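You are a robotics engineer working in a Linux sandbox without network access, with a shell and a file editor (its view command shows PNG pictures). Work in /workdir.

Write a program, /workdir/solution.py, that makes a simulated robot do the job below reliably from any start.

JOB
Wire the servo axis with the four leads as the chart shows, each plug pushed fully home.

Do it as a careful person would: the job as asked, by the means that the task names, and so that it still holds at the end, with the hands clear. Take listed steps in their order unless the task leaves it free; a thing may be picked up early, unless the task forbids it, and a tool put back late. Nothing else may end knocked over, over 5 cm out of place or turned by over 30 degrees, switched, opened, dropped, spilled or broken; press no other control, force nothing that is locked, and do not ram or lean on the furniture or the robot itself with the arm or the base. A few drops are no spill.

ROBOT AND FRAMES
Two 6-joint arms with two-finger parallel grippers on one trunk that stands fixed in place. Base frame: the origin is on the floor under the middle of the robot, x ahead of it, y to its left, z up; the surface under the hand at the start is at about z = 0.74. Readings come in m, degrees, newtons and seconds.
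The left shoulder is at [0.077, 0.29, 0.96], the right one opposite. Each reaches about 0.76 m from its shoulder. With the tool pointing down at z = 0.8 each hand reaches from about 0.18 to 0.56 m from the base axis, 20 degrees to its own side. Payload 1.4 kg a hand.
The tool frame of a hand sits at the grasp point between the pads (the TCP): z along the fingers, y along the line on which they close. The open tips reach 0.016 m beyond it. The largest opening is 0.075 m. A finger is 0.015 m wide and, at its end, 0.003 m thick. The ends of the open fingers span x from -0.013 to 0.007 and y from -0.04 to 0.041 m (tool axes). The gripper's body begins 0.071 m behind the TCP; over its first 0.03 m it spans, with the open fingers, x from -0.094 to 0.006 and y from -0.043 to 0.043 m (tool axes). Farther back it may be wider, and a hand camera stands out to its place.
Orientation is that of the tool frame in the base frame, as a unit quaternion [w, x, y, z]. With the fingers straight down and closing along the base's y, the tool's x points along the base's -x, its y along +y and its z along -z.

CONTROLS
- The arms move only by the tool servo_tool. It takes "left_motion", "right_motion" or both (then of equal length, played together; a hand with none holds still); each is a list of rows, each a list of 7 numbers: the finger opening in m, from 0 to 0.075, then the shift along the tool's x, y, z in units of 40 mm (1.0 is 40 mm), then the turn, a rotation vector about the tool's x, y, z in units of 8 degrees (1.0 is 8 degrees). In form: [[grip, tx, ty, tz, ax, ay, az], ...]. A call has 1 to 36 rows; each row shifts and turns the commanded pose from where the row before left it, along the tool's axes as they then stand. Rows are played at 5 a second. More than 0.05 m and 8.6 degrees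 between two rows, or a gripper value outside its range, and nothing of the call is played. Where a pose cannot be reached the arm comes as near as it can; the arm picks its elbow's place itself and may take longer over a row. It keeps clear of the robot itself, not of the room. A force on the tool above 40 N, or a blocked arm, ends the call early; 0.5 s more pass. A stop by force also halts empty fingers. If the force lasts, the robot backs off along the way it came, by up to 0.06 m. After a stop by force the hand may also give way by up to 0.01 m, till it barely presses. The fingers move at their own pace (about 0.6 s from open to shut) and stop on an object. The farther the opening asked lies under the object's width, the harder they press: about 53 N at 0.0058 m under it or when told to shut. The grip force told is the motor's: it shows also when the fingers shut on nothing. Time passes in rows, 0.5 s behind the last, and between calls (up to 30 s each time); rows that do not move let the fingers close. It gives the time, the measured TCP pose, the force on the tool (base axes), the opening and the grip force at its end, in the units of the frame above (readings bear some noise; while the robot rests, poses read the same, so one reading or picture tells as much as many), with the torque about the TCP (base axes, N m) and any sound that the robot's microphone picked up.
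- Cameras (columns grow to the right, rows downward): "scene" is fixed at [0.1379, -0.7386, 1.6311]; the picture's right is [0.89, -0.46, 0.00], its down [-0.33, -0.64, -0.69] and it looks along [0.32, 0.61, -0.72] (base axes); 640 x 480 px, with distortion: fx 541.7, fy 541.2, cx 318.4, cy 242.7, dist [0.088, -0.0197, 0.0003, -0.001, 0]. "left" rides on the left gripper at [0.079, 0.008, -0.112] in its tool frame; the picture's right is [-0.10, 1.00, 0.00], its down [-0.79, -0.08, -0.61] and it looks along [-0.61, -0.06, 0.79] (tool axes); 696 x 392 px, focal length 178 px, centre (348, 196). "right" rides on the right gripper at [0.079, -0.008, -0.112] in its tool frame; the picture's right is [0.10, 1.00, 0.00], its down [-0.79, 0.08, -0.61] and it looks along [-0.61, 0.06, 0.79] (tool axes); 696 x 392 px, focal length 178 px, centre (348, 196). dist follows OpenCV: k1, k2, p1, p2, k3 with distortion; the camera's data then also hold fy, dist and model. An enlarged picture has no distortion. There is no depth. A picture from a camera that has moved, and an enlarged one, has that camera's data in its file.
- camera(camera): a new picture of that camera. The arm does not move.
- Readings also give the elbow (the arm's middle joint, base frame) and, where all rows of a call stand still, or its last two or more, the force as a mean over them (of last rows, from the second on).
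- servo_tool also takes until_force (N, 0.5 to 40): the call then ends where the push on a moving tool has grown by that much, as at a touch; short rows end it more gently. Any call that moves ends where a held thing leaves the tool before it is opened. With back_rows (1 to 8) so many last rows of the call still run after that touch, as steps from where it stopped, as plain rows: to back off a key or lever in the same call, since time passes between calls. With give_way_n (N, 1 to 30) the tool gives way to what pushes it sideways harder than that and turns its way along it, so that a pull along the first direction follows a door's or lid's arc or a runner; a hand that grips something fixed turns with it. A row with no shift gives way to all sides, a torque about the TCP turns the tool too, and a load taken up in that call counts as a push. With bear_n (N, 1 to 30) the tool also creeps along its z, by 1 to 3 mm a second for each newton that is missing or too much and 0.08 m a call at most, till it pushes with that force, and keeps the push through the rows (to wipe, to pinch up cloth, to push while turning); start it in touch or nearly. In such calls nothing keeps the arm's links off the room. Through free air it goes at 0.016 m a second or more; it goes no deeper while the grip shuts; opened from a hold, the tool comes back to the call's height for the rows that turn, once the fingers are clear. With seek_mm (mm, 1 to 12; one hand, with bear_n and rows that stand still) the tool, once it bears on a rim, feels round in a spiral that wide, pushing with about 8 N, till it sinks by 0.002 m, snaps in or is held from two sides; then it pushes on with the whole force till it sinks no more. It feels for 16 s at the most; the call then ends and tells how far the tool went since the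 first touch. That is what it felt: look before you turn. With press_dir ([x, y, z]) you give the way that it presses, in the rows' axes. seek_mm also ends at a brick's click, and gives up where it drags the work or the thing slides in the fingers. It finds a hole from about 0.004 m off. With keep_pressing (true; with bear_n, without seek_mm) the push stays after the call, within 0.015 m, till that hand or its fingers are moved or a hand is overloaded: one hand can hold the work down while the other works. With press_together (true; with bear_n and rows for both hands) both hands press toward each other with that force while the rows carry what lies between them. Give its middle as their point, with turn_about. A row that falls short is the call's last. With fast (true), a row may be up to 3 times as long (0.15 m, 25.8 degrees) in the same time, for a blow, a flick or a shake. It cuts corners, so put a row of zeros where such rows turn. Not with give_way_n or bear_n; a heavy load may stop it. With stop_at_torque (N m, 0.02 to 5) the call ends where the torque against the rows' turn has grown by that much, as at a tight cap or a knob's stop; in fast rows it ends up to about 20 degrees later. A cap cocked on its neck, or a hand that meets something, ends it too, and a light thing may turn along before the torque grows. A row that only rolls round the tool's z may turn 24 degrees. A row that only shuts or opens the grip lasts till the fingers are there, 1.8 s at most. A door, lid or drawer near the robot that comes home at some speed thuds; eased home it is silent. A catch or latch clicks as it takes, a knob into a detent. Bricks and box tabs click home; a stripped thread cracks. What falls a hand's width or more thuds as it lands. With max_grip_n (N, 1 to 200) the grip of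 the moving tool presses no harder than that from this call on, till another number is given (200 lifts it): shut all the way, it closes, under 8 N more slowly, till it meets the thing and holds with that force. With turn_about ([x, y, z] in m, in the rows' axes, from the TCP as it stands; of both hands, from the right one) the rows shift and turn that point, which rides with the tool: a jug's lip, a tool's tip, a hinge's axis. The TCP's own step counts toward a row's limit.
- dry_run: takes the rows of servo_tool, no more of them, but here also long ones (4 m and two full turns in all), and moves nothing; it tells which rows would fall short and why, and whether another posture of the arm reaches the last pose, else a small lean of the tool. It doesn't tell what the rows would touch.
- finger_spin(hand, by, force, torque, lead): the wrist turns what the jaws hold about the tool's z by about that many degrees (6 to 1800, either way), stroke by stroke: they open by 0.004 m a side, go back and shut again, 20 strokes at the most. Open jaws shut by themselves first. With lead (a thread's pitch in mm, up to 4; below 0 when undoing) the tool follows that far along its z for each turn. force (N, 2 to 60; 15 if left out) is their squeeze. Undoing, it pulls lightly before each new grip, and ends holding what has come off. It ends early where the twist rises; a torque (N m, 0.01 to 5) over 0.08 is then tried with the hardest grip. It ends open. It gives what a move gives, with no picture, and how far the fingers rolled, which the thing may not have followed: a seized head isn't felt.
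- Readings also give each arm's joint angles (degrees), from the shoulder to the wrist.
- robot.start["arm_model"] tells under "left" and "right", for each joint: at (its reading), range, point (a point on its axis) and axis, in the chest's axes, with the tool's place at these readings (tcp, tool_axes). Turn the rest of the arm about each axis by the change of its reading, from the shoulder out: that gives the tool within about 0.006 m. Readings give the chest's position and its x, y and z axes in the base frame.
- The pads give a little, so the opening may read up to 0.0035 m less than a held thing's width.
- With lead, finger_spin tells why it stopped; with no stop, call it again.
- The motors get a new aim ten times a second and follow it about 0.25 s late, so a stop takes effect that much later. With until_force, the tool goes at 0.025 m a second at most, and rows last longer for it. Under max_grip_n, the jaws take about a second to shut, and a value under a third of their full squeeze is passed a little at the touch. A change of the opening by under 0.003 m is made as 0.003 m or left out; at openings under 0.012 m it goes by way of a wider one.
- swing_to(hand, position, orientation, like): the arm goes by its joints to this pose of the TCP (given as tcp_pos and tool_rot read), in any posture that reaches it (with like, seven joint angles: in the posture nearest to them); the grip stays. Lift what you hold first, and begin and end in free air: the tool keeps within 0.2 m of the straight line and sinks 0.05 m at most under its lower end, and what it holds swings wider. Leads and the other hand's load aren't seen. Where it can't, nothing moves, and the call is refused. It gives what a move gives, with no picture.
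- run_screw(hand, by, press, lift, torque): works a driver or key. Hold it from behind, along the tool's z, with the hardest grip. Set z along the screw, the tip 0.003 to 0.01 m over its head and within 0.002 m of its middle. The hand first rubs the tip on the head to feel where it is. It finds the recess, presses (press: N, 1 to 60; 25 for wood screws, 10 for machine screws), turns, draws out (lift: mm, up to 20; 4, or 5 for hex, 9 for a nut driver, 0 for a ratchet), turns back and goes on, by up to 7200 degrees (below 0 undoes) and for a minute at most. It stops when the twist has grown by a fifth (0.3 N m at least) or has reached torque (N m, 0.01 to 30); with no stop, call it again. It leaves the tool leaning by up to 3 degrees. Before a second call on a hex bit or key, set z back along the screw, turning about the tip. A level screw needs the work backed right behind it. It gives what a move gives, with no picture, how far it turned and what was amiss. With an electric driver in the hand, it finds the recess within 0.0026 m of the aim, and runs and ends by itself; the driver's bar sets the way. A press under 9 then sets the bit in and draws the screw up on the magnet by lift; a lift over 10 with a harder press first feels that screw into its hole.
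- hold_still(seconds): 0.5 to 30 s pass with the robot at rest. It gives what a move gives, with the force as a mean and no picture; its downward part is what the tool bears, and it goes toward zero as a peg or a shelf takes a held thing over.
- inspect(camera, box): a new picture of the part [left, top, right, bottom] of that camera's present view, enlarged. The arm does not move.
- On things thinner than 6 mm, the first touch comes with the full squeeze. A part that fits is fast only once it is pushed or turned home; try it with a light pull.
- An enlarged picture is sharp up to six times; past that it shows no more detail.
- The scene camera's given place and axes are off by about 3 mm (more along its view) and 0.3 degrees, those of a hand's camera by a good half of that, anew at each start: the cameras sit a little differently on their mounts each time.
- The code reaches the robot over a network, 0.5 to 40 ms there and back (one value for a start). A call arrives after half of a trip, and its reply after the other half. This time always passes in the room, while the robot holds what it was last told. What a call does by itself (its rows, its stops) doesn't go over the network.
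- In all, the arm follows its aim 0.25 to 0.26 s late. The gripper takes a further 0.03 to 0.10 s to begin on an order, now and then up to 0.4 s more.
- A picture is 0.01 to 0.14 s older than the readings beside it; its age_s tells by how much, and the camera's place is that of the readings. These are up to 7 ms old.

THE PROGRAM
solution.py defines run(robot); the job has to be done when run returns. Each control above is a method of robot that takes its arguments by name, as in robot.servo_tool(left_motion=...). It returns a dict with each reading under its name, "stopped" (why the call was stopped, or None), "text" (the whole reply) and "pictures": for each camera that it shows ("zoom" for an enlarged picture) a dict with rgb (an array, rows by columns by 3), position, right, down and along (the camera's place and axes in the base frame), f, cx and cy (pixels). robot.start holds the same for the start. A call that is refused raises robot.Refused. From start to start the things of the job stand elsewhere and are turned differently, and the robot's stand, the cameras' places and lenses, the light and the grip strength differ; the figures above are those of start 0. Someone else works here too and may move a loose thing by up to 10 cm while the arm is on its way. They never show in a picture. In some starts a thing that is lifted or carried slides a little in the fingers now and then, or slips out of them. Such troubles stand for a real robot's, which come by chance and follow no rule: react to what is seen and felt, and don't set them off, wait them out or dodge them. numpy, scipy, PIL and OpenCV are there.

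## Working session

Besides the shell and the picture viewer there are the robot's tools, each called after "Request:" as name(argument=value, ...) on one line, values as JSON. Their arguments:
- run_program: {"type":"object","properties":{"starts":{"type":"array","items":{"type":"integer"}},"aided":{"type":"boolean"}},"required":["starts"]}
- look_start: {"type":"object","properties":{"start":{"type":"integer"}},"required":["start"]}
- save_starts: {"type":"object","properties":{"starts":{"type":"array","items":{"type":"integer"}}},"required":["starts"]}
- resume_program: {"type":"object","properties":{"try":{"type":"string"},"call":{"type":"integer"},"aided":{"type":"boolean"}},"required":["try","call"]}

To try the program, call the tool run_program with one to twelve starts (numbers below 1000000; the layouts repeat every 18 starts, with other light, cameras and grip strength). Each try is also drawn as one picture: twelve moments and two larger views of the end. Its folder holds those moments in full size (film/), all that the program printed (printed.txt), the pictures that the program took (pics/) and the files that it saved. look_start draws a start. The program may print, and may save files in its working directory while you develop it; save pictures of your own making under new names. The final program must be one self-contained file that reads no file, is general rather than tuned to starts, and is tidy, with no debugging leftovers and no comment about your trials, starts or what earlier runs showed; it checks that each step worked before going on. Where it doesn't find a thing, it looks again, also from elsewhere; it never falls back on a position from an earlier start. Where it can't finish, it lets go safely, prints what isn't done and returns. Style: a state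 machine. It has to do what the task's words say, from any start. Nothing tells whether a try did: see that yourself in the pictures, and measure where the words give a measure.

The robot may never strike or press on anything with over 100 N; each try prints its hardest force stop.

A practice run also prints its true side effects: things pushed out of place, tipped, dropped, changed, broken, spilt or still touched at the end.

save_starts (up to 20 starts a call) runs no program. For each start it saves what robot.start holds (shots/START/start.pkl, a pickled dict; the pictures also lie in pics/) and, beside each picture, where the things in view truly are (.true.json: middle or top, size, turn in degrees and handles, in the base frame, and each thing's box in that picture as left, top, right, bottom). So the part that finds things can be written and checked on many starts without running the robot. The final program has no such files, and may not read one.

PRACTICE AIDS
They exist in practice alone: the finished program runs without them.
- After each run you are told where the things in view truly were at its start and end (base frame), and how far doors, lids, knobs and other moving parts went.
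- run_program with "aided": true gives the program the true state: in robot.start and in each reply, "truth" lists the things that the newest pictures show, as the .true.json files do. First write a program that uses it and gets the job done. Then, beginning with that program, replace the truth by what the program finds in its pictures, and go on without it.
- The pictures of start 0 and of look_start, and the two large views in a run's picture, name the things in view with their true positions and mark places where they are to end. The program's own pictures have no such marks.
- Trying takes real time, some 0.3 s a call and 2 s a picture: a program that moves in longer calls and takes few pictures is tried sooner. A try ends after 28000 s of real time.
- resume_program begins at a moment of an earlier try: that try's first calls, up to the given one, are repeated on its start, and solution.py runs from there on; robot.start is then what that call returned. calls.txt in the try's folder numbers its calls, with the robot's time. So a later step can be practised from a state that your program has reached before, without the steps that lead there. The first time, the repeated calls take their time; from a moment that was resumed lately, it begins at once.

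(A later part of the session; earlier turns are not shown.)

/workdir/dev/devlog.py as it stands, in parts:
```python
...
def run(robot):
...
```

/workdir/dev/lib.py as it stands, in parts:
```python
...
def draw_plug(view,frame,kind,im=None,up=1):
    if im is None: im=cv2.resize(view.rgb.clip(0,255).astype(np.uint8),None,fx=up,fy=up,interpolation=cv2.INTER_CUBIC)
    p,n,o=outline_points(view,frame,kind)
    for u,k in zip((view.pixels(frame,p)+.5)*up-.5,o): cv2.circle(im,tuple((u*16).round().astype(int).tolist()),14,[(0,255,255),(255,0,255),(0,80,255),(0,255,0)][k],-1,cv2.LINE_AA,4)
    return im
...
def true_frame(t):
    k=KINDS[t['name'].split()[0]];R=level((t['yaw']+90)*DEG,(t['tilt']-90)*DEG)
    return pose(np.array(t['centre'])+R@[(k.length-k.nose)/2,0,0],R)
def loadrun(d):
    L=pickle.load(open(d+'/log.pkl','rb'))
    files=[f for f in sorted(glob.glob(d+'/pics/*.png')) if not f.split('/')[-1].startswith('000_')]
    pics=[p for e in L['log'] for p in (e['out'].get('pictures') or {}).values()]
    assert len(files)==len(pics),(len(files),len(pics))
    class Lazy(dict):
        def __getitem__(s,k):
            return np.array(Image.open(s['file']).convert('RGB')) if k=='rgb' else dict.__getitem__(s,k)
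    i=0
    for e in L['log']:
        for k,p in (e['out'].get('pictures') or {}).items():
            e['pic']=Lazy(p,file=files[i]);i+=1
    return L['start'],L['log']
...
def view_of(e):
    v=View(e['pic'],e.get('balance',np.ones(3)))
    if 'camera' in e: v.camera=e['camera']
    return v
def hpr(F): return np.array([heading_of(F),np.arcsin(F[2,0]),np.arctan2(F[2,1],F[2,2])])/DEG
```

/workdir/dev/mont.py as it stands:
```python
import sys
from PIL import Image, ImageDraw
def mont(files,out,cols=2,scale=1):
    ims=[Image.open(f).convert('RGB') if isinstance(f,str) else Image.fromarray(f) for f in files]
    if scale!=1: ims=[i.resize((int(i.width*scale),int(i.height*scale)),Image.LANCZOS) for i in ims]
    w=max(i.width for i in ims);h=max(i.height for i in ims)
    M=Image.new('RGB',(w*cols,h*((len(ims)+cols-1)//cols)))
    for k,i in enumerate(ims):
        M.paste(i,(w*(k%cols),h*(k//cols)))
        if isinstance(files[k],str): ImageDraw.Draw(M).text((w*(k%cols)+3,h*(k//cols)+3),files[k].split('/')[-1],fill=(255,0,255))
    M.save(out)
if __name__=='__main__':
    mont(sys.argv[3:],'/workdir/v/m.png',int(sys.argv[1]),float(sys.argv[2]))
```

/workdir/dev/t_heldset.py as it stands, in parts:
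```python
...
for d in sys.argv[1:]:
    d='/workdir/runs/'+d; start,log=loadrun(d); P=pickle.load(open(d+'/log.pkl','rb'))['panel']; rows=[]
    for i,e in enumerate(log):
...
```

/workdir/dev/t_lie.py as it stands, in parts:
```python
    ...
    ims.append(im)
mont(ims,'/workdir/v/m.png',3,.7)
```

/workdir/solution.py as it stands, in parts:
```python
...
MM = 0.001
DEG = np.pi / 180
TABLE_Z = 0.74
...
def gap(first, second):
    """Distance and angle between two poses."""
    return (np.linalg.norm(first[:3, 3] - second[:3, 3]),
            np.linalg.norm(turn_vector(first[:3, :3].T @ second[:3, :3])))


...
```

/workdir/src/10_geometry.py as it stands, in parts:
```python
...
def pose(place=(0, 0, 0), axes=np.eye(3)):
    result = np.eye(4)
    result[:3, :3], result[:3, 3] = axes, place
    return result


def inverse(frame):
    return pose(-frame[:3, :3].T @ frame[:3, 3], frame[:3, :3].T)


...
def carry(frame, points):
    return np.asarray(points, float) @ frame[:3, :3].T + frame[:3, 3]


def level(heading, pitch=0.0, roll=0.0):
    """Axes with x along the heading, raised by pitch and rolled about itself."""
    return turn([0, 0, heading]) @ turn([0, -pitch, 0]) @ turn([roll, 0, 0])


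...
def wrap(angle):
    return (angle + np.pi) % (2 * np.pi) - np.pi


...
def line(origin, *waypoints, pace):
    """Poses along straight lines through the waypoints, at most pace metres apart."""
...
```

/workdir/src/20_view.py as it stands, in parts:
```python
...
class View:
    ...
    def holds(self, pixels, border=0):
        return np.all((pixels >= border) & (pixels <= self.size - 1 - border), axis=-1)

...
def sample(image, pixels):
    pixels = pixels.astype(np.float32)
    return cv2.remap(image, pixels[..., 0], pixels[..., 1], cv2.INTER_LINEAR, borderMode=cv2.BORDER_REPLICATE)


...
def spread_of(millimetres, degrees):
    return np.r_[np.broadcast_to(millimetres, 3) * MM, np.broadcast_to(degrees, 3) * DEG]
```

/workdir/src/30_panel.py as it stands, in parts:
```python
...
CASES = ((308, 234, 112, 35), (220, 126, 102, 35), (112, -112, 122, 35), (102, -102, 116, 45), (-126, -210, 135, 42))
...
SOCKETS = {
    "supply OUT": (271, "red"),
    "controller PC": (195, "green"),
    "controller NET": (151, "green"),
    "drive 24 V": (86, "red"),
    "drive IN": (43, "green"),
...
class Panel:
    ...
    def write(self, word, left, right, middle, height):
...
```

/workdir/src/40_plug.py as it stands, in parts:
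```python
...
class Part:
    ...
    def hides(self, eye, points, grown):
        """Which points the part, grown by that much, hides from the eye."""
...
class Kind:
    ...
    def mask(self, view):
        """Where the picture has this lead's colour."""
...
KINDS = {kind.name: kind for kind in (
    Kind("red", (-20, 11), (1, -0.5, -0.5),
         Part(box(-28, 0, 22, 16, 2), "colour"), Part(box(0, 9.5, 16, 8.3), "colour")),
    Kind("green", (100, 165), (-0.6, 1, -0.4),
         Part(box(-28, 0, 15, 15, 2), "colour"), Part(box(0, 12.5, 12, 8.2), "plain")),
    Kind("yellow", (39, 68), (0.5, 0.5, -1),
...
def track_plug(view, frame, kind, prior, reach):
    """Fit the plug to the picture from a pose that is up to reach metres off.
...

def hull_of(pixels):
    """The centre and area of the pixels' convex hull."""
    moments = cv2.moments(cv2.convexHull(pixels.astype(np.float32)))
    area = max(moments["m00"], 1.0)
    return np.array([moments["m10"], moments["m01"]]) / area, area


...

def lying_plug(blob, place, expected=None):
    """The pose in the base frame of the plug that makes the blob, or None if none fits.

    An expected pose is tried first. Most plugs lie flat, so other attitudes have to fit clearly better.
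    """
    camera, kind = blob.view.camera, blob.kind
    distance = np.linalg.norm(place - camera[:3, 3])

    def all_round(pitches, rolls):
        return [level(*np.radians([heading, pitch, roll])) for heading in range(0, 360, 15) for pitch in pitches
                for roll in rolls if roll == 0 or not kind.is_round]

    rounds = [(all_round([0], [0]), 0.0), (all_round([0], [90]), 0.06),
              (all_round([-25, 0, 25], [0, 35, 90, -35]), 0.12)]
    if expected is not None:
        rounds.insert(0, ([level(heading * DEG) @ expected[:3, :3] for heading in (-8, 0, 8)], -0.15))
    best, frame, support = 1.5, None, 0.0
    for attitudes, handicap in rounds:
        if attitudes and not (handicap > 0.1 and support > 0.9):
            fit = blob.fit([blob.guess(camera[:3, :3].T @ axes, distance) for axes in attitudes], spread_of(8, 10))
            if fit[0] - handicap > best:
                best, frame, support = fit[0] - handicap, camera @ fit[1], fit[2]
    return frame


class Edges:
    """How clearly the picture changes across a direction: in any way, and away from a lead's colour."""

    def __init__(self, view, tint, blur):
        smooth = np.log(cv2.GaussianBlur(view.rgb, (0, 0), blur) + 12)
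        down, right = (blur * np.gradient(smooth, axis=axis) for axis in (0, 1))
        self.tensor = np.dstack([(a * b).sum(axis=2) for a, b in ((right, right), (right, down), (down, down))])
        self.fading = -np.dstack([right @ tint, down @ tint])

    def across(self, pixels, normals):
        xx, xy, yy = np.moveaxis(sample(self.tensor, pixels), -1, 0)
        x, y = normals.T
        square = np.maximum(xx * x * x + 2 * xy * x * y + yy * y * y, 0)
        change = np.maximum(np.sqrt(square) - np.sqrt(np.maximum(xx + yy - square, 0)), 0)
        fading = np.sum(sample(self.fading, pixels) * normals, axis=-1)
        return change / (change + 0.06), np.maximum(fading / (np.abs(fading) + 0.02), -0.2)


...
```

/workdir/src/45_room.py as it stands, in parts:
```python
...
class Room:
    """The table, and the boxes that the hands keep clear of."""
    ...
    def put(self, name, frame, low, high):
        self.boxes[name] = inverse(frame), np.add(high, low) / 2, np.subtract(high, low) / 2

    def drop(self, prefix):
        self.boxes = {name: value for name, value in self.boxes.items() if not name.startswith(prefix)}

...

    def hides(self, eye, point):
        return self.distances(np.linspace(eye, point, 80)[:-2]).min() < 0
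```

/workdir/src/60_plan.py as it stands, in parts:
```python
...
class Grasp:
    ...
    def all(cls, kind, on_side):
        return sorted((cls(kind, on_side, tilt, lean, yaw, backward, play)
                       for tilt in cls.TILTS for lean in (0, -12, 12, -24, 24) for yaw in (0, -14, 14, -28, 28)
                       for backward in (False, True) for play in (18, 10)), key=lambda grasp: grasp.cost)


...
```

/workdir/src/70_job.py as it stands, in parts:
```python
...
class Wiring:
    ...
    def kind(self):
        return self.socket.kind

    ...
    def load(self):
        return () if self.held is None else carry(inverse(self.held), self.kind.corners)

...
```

View /workdir/start0/pics/000_scene.png

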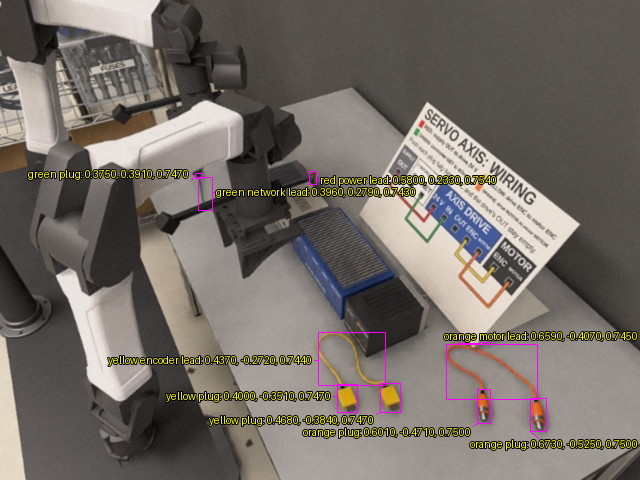

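```bash
cd /workdir; cat > dev/t_map.py <<'EOF'
from lib import *
L=pickle.load(open('/workdir/dev/layouts.pkl','rb'))
COL=dict(red=(220,0,0),green=(0,160,0),yellow=(200,180,0),orange=(255,120,0))
ims=[]
for k,l in L.items():
    im=np.full((230,520,3),235,np.uint8); S=380
    def px(p): return (int(260-(p[1]-l['panel'][1]-.049)*S),int(230-(p[0]-.22)*S))
    X=.475 if l['panel'][0]<.5 else .525
    for left,right,depth,top in CASES: cv2.rectangle(im,px((X,l['panel'][1]+left*MM)),px((X+depth*MM,l['panel'][1]+right*MM)),(90,90,90),-1)
    for n,(y,c) in SOCKETS.items(): cv2.circle(im,px((X,l['panel'][1]+y*MM)),3,COL[c],-1)
    for s in(-1,1): cv2.circle(im,(px((0,s*.29))[0],225),5,(0,0,255),-1)
    for t in l['things']:
        c=t['name'].split()[0]
        if t['name'].endswith('plug'):
            F=true_frame(t); K=KINDS[c]
            cv2.line(im,px(carry(F,[-K.length,0,0])),px(F[:3,3]),COL[c],6); cv2.line(im,px(F[:3,3]),px(carry(F,[.016,0,0])),(0,0,0),2)
        elif 'lead' in t['name']: cv2.circle(im,px(t['centre']),3,COL[c],1)
    cv2.putText(im,str(k),(4,16),0,.5,(0,0,0),1); ims.append(im)
mont(ims,'/workdir/v/m.png',3)
print([t for t in L[0]['things'] if 'lead' in t['name']][0]); print([t['name'] for t in L[0]['things']])
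EOF
cd dev; python3 t_map.py
```

```text
{'name': 'red power lead', 'centre': [0.58, 0.233, 0.754], 'corners': [[0.526, 0.252, 0.754], [0.522, 0.242, 0.748], [0.609, 0.195, 0.765], [0.629, 0.227, 0.761]], 'top_z': 0.774}
['red power lead', 'green network lead', 'green plug', 'green plug', 'yellow encoder lead', 'yellow plug', 'yellow plug', 'orange motor lead', 'orange plug', 'orange plug', 'red plug', 'red plug', 'wiring chart']
```

View /workdir/v/m.png

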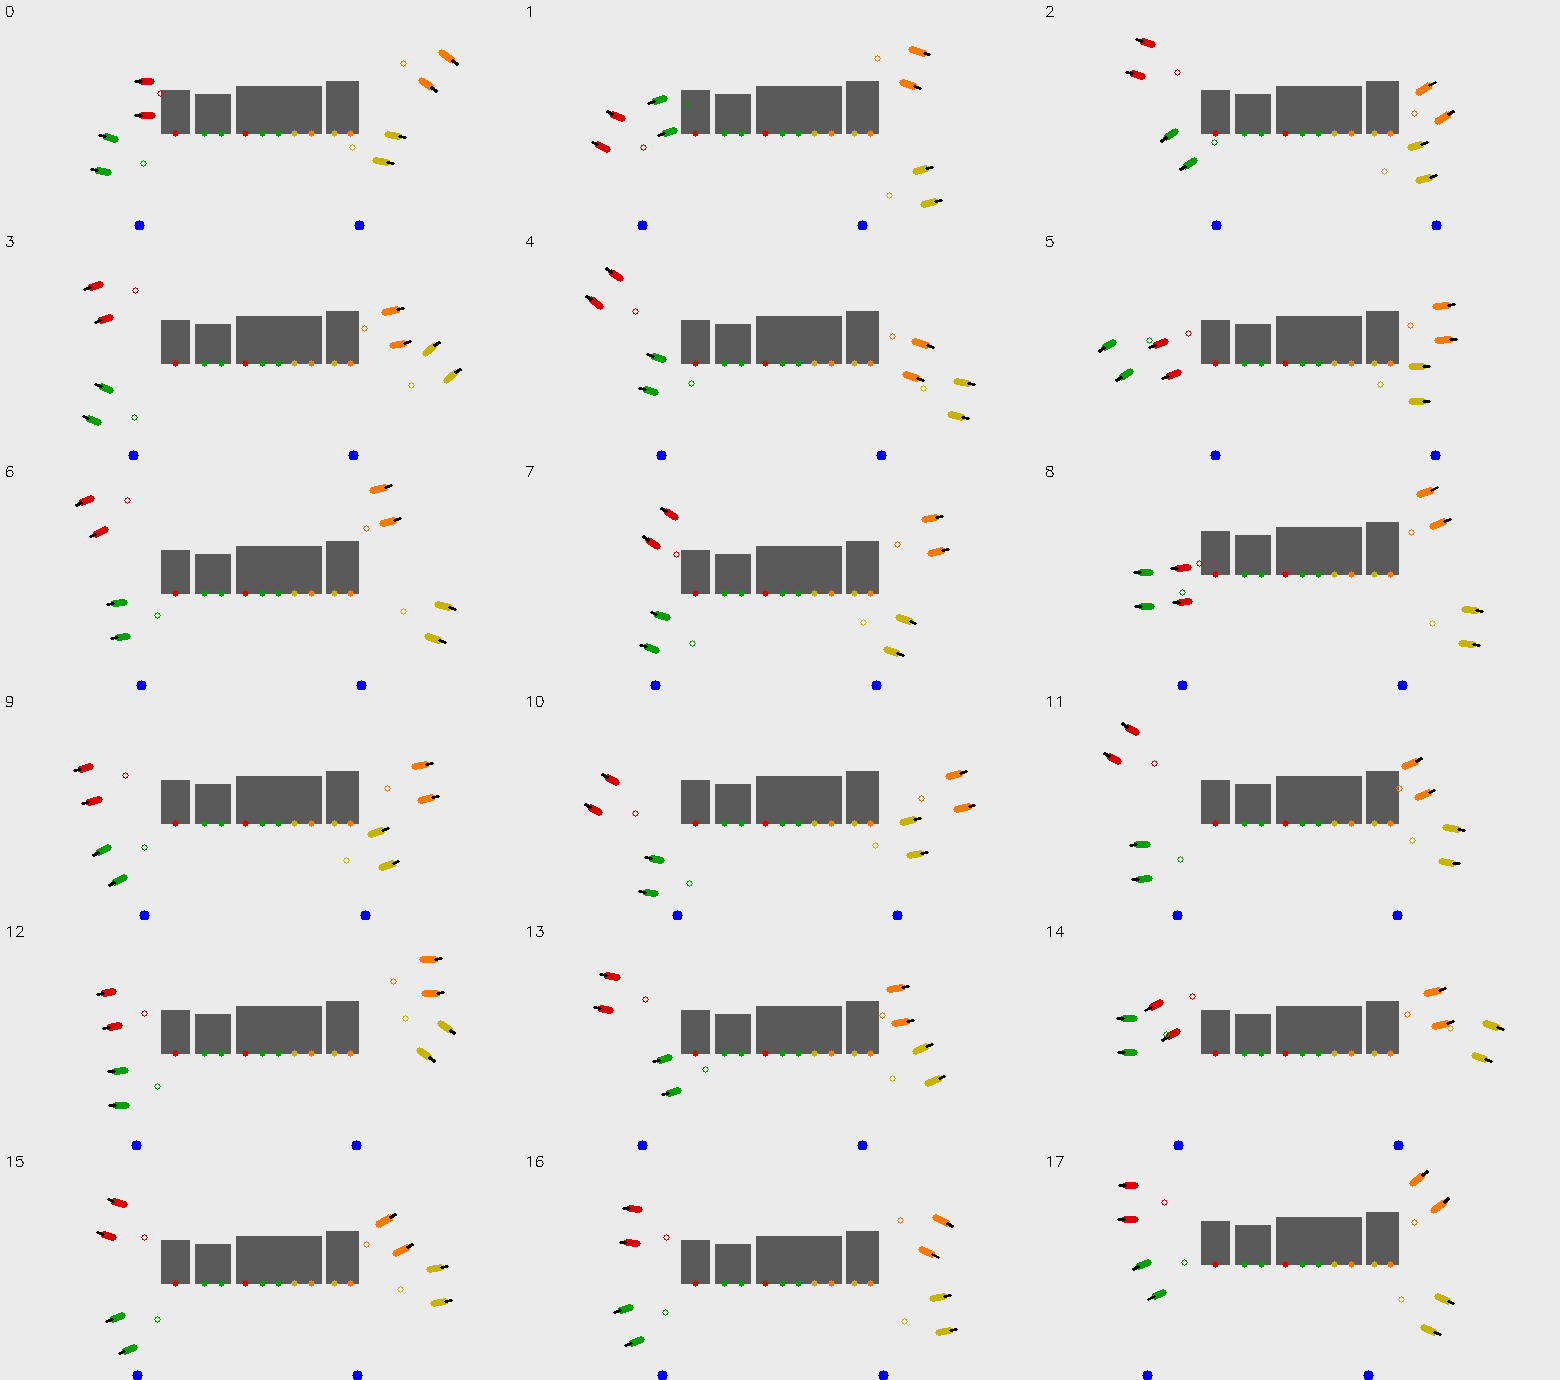

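```bash
cd /workdir; cp src/40_plug.py dev/old_40_plug.py; python3 - <<'EOF'
s=open('src/40_plug.py').read()
a=s.index('def hull_of(pixels):'); b=s.index('class Edges:')
new='''class Ground:
    """A square of the table as a picture shows it: where it has a lead's colour, is dark, or can be seen at all."""

    GAINS = {"colour": (2, -1, -1), "black": (-1.5, 3, -1.5), "plain": (-1, 0, 0), "around": (-0.5, 0, 0)}
    STENCIL = 52 * MM

    def __init__(self, view, kind, room, centre, reach, step):
        self.view, self.kind, self.step, self.eye = view, kind, step, view.camera[:3, 3]
        self.border = round(self.STENCIL / step)
        offsets = step * np.arange(-round(reach / step) - self.border, round(reach / step) + self.border + 1)
        self.spots = np.stack(np.meshgrid(centre[0] + offsets, centre[1] + offsets, TABLE_Z + kind.height / 2), -1)[:, :, 0]
        pixels = view.pixels(inverse(view.camera), self.spots)
        seen = view.holds(pixels) & ~room.hides(self.eye, self.spots) & (np.abs(self.spots[..., 0] - 0.54) < 0.34)
        own, brightness = sample(kind.mask(view), pixels) * seen, sample(view.rgb.max(axis=2), pixels)
        usual = np.percentile(brightness[own > 0], 70) if own.any() else 0
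        gleam = brightness > max(0.95 * usual, 1.1 * np.median(brightness))
        own = np.maximum(own, gleam * cv2.morphologyEx(own, cv2.MORPH_CLOSE, self.disc(7 * MM)))
        dark = seen * (brightness < 0.4 * usual)
        self.maps = np.dstack([own * ~dark, dark, seen]).astype(np.float32)

    def disc(self, diameter):
        return cv2.getStructuringElement(cv2.MORPH_ELLIPSE, (2 * round(diameter / self.step / 2) + 1,) * 2)

    def thick_spots(self):
        """Places where the colour is too thick to be a cable alone, the thickest first."""
        disc = self.disc(12 * MM).astype(np.float32)
        density = cv2.filter2D(self.maps[..., 0], -1, disc / disc.sum())
        density += 0.3 * cv2.GaussianBlur(self.maps[..., 0], (0, 0), 7 * MM / self.step)
        found = []
        while density.max() > 0.85:
            found.append(self.spots[np.unravel_index(density.argmax(), density.shape)])
            density[np.linalg.norm(self.spots - found[-1], axis=2) < 14 * MM] = 0
        return found

    def cells(self, points):
        """The columns and rows in which the picture shows those points."""
        rays = points - self.eye
        flat = self.eye + rays * (self.spots[0, 0, 2] - self.eye[2]) / np.minimum(rays[..., 2:], -0.01)
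        return (flat - self.spots[0, 0])[..., :2] / self.step

    def stencil(self, plug):
        """The gain of each map round a plug with that pose, scaled so that a perfect match gives about 1."""
        corner = self.cells(carry(plug, self.kind.middle)) - self.border
        parts, eye = self.kind.parts + [self.kind.cable], carry(inverse(plug), self.eye)
        labels = np.zeros((2 * self.border + 1,) * 2, np.uint8)
        for index in np.argsort([-abs(eye[0] - part.points[:, 0].mean()) for part in parts]):
            hull = cv2.convexHull(np.round(8 * (self.cells(carry(plug, parts[index].points)) - corner)).astype(np.int32))
            cv2.fillConvexPoly(labels, hull, int(index) + 2, shift=3)
        labels[(cv2.dilate(labels, self.disc(10 * MM)) > 0) & (cv2.dilate(labels, self.disc(2 * MM)) == 0)] = 1
        gains = np.array([(0, 0, 0), self.GAINS["around"], *(self.GAINS[part.look] for part in parts)], np.float32)[labels]
        return gains / np.float32(np.sum(gains[..., 0] > 0) + np.sum(gains[..., 1] > 0))

    def likeness(self, plug):
        middle = tuple(map(float, self.cells(carry(plug, self.kind.middle))))
        return np.sum(self.stencil(plug) * cv2.getRectSubPix(self.maps, (2 * self.border + 1,) * 2, middle))

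    def likely(self, attitudes, count):
        """The few poses with these attitudes that cover the colours best."""
        spots = self.spots[self.border:-self.border, self.border:-self.border]
        centre = spots.mean(axis=(0, 1))
        remote = 0.3 * np.linalg.norm(spots - centre, axis=2) / 0.05
        found = []
        for axes in attitudes:
            plug = pose(centre, axes) @ pose(-self.kind.middle)
            scores = cv2.matchTemplate(self.maps, self.stencil(plug), cv2.TM_CCORR) - remote
            best = np.unravel_index(scores.argmax(), scores.shape)
            found.append((scores[best], pose(spots[best] - centre) @ plug))
        chosen = []
        for _, plug in sorted(found, key=lambda entry: -entry[0]):
            if len(chosen) < count and all(gap(plug, other)[0] > 0.012 or gap(plug, other)[1] > 25 * DEG for other in chosen):
                chosen.append(plug)
        return chosen

    def plug(self, expected=None):
        """The pose of the plug that lies about the middle of the square, or None.

        An expected attitude is tried first. Most plugs lie flat, so other attitudes have to fit clearly better.
        """
        def all_round(pitches, rolls):
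            return [level(*np.radians([heading, pitch, roll])) for heading in range(0, 360, 12) for pitch in pitches
                    for roll in rolls if roll == 0 or not self.kind.is_round]

        rounds = [(all_round([0], [0]), 0.0), (all_round([0], [90]), 0.06),
                  (all_round([-25, 25], [0, 90]) + all_round([0], [-40, 40]), 0.15)]
        if expected is not None:
            rounds.insert(0, ([level(heading * DEG) @ expected[:3, :3] for heading in (-8, 0, 8)], -0.12))
        camera, best, support, found = self.view.camera, 1.4, 0.0, None
        for attitudes, handicap in rounds:
            if handicap > 0.1 and support > 0.85:
                break
            for guess in self.likely(attitudes, 3):
                guess = inverse(camera) @ guess
                frame, body, nose = track_plug(self.view, guess, self.kind, (guess, spread_of(6, 10)), 4 * MM)
                score = self.likeness(camera @ frame) + body + 0.4 * nose - handicap
                if score > best:
                    best, support, found = score, body, camera @ frame
        self.score = best
        return found


'''
open('src/40_plug.py','w').write(s[:a]+new+s[b:])
s=open('src/45_room.py').read()
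a=s.index('    def hides(self, eye, point):')
s=s[:a]+'''    def hides(self, eye, points):
        """Which of the points the boxes hide from the eye."""
        hidden = np.zeros(np.shape(points)[:-1], bool)
        for frame, middle, half in self.boxes.values():
            start, rate = carry(frame, eye) - middle, (points - eye) @ frame[:3, :3].T + 1e-12
            near, far = (-start - np.sign(rate) * half) / rate, (-start + np.sign(rate) * half) / rate
            hidden |= np.maximum(near.max(axis=-1), 0) < np.minimum(far.min(axis=-1), 1)
        return hidden
'''
open('src/45_room.py','w').write(s)
EOF
cat > dev/t_lie.py <<'EOF'
from lib import *
# usage: t_lie.py [-a] run...   refits every see_plug picture, shows the bad ones
def room_of(d):
    P=pickle.load(open(d+'/log.pkl','rb'))['panel']; room=Room()
    for i,(l,r,dp,top) in enumerate(CASES): room.put(f'd{i}',P,np.array([0 if i!=3 else 6,r,-60])*MM,np.array([dp,l,top])*MM)
    return room,P
ims=[];errs=[];tt=0;n=0
for d in sys.argv[1:]:
    d='/workdir/runs/'+d; start,log=loadrun(d); room,P=room_of(d); base=pickle.load(open(d+'/log.pkl','rb')).get('base',0)
    for i,e in enumerate(log):
        if 'place' not in e: continue
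        k=KINDS[e['notes']['colour']]; v=view_of(e)
        tr=[t for t in e['out'].get('truth',[]) if t['name']==k.name+' plug']
        room.drop('seat')
        for t in e['out'].get('truth',[]):
            if t['name'].endswith('plug') and t['centre'][2]>.778:
                K=KINDS[t['name'].split()[0]]; room.put('seat'+str(t['centre']),pose([P[0,3],t['centre'][1],.785]),(-K.length-.012,-K.width/2-.003,-.011),(0,K.width/2+.003,.011))
        tr=[t for t in tr if t['centre'][2]<.778 and np.linalg.norm(e['place']-t['centre'])<.06]
        t0=time.time(); G=Ground(v,k,room,e['place'],.035,MM); F=G.plug(e['expected']); tt+=time.time()-t0; n+=1
        bad=(F is None)!=(not tr); msg=''
        if F is not None and tr:
            c=carry(F,[(k.nose-k.length)/2,0,0]); t=min(tr,key=lambda t:np.linalg.norm(c-t['centre'])); a=hpr(F)
            er=np.r_[(c-t['centre'])*1000,wrap((a[0]-t['yaw']-90)*DEG)/DEG,a[1]-t['tilt']+90,a[2]*(not k.is_round),G.score]; errs.append(er); msg=er.round(1)
            bad=np.abs(er[:3]).max()>14 or abs(er[3])>12 or abs(er[4])>15 or abs(er[5])>25
        if bad:
            print(d[-10:],base+i+1,k.name,e['notes']['state'],'old',e['plug'] is not None,'new',F is not None,'true',len(tr),msg)
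            im=v.rgb.clip(0,255).astype(np.uint8).copy()
            if F is not None: im=draw_plug(v,inverse(v.camera)@F,k,im)
            im=cv2.resize(im,None,fx=.55,fy=.55,interpolation=cv2.INTER_AREA); cv2.putText(im,str(base+i+1),(4,16),0,.5,(255,0,255),1); ims.append(im)
errs=np.array(errs); print(n,len(ims),'time',tt/n,'med',np.median(errs,0),'mad',1.5*np.median(np.abs(errs-np.median(errs,0)),0),'low scores',np.sort(errs[:,6])[:8])
if ims: mont(ims[:16],'/workdir/v/m.png',4)
EOF
cd dev; python3 t_lie.py 020_start0 020_start10
```

```text
020_start0 486 red find old False new False true 1 
020_start0 491 red reach old False new False true 1 
020_start0 497 red reach old False new False true 1 
020_start0 503 red reach old False new False true 1 
020_start0 509 red reach old False new False true 1 
020_start0 515 red reach old False new False true 1 
020_start0 521 red reach old False new False true 1 
020_start0 527 red reach old False new False true 1 
020_start0 533 red reach old False new False true 1 
020_start0 539 red reach old False new False true 1 
020_start0 545 red reach old False new False true 1 
20_start10 529 green find old True new False true 1 
20_start10 636 green reach old True new False true 2 
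20_start10 641 green reach old False new False true 2 
20_start10 646 green reach old False new False true 2 
20_start10 651 green reach old False new False true 2 
20_start10 656 green reach old False new False true 2 
140 17 time 0.5334423082215446 med [ 4.77 -0.75 -0.58  0.02  0.6   0.    2.04] mad [2.71 1.51 1.66 0.58 0.81 0.39 0.15] low scores [1.5  1.55 1.55 1.56 1.57 1.58 1.58 1.65]
```

View /workdir/v/m.png

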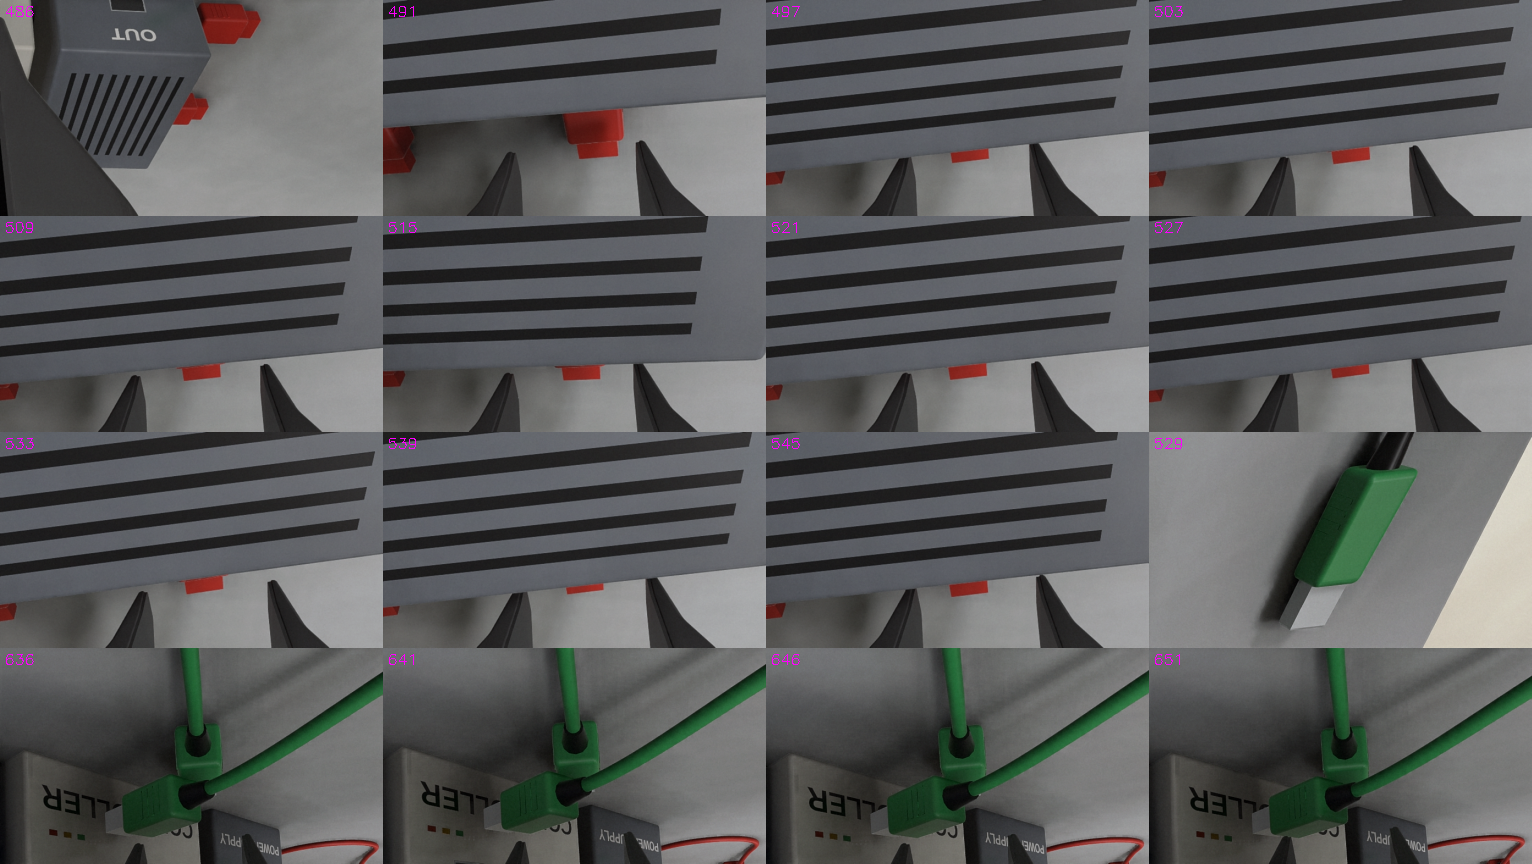

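```bash
cd /workdir/dev; cat > t_tmp.py <<'EOF'
exec(open('t_lie.py').read().split('ims=[]')[0])
d='/workdir/runs/020_start10'; start,log=loadrun(d); room,P=room_of(d); ims=[]
for c in (529,636):
    e=log[c-1]; k=KINDS['green']; v=view_of(e); print(e['place'],[(t['centre'],t['yaw'],t['tilt']) for t in e['out']['truth'] if t['name']=='green plug'],v.camera[:3,3])
    G=Ground(v,k,room,e['place'],.035,MM); ims.append(cv2.resize((G.maps*255).astype(np.uint8),(400,400)))
    for g in G.likely([level(h*DEG,0,r*DEG) for h in range(0,360,12) for r in (0,90)],3):
        gg=inverse(v.camera)@g; f,b,n=track_plug(v,gg,k,(gg,spread_of(6,10)),4*MM); print(hpr(g),g[:3,3],G.likeness(g),G.likeness(v.camera@f),b,n)
mont(ims,'/workdir/v/m.png',2)
EOF
python3 t_tmp.py
```

```text
[0.29 0.36 0.75] [([0.292, 0.367, 0.747], -10.0, 90), ([0.38, 0.351, 0.747], -10.0, 90)] [0.47 0.26 1.01]
[84.  0.  0.] [0.29 0.37 0.75] 0.019167565 -0.047375374 0.9895105 0.9248606567382812
[84.  0. 90.] [0.29 0.37 0.75] 0.019167565 -0.046966117 0.98951167 0.6797019524302909
[168.   0.   0.] [0.27 0.33 0.75] 0.0 0.0 0.0 0.0
[0.44 0.14 0.74] [([0.451, 0.131, 0.762], -84.0, 90), ([0.435, 0.143, 0.747], -37.0, 90)] [0.34 0.02 0.81]
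[-120.    0.    0.] [0.46 0.13 0.75] 0.37581348 0.28319344 0.23890555 0.14999620480970902
[60.  0.  0.] [0.44 0.15 0.75] 0.32392472 0.24197844 0.7145169 0.3463563919067383
[60.  0. 90.] [0.44 0.15 0.75] 0.32392472 0.24637192 0.7159079 0.37185328347342356
```

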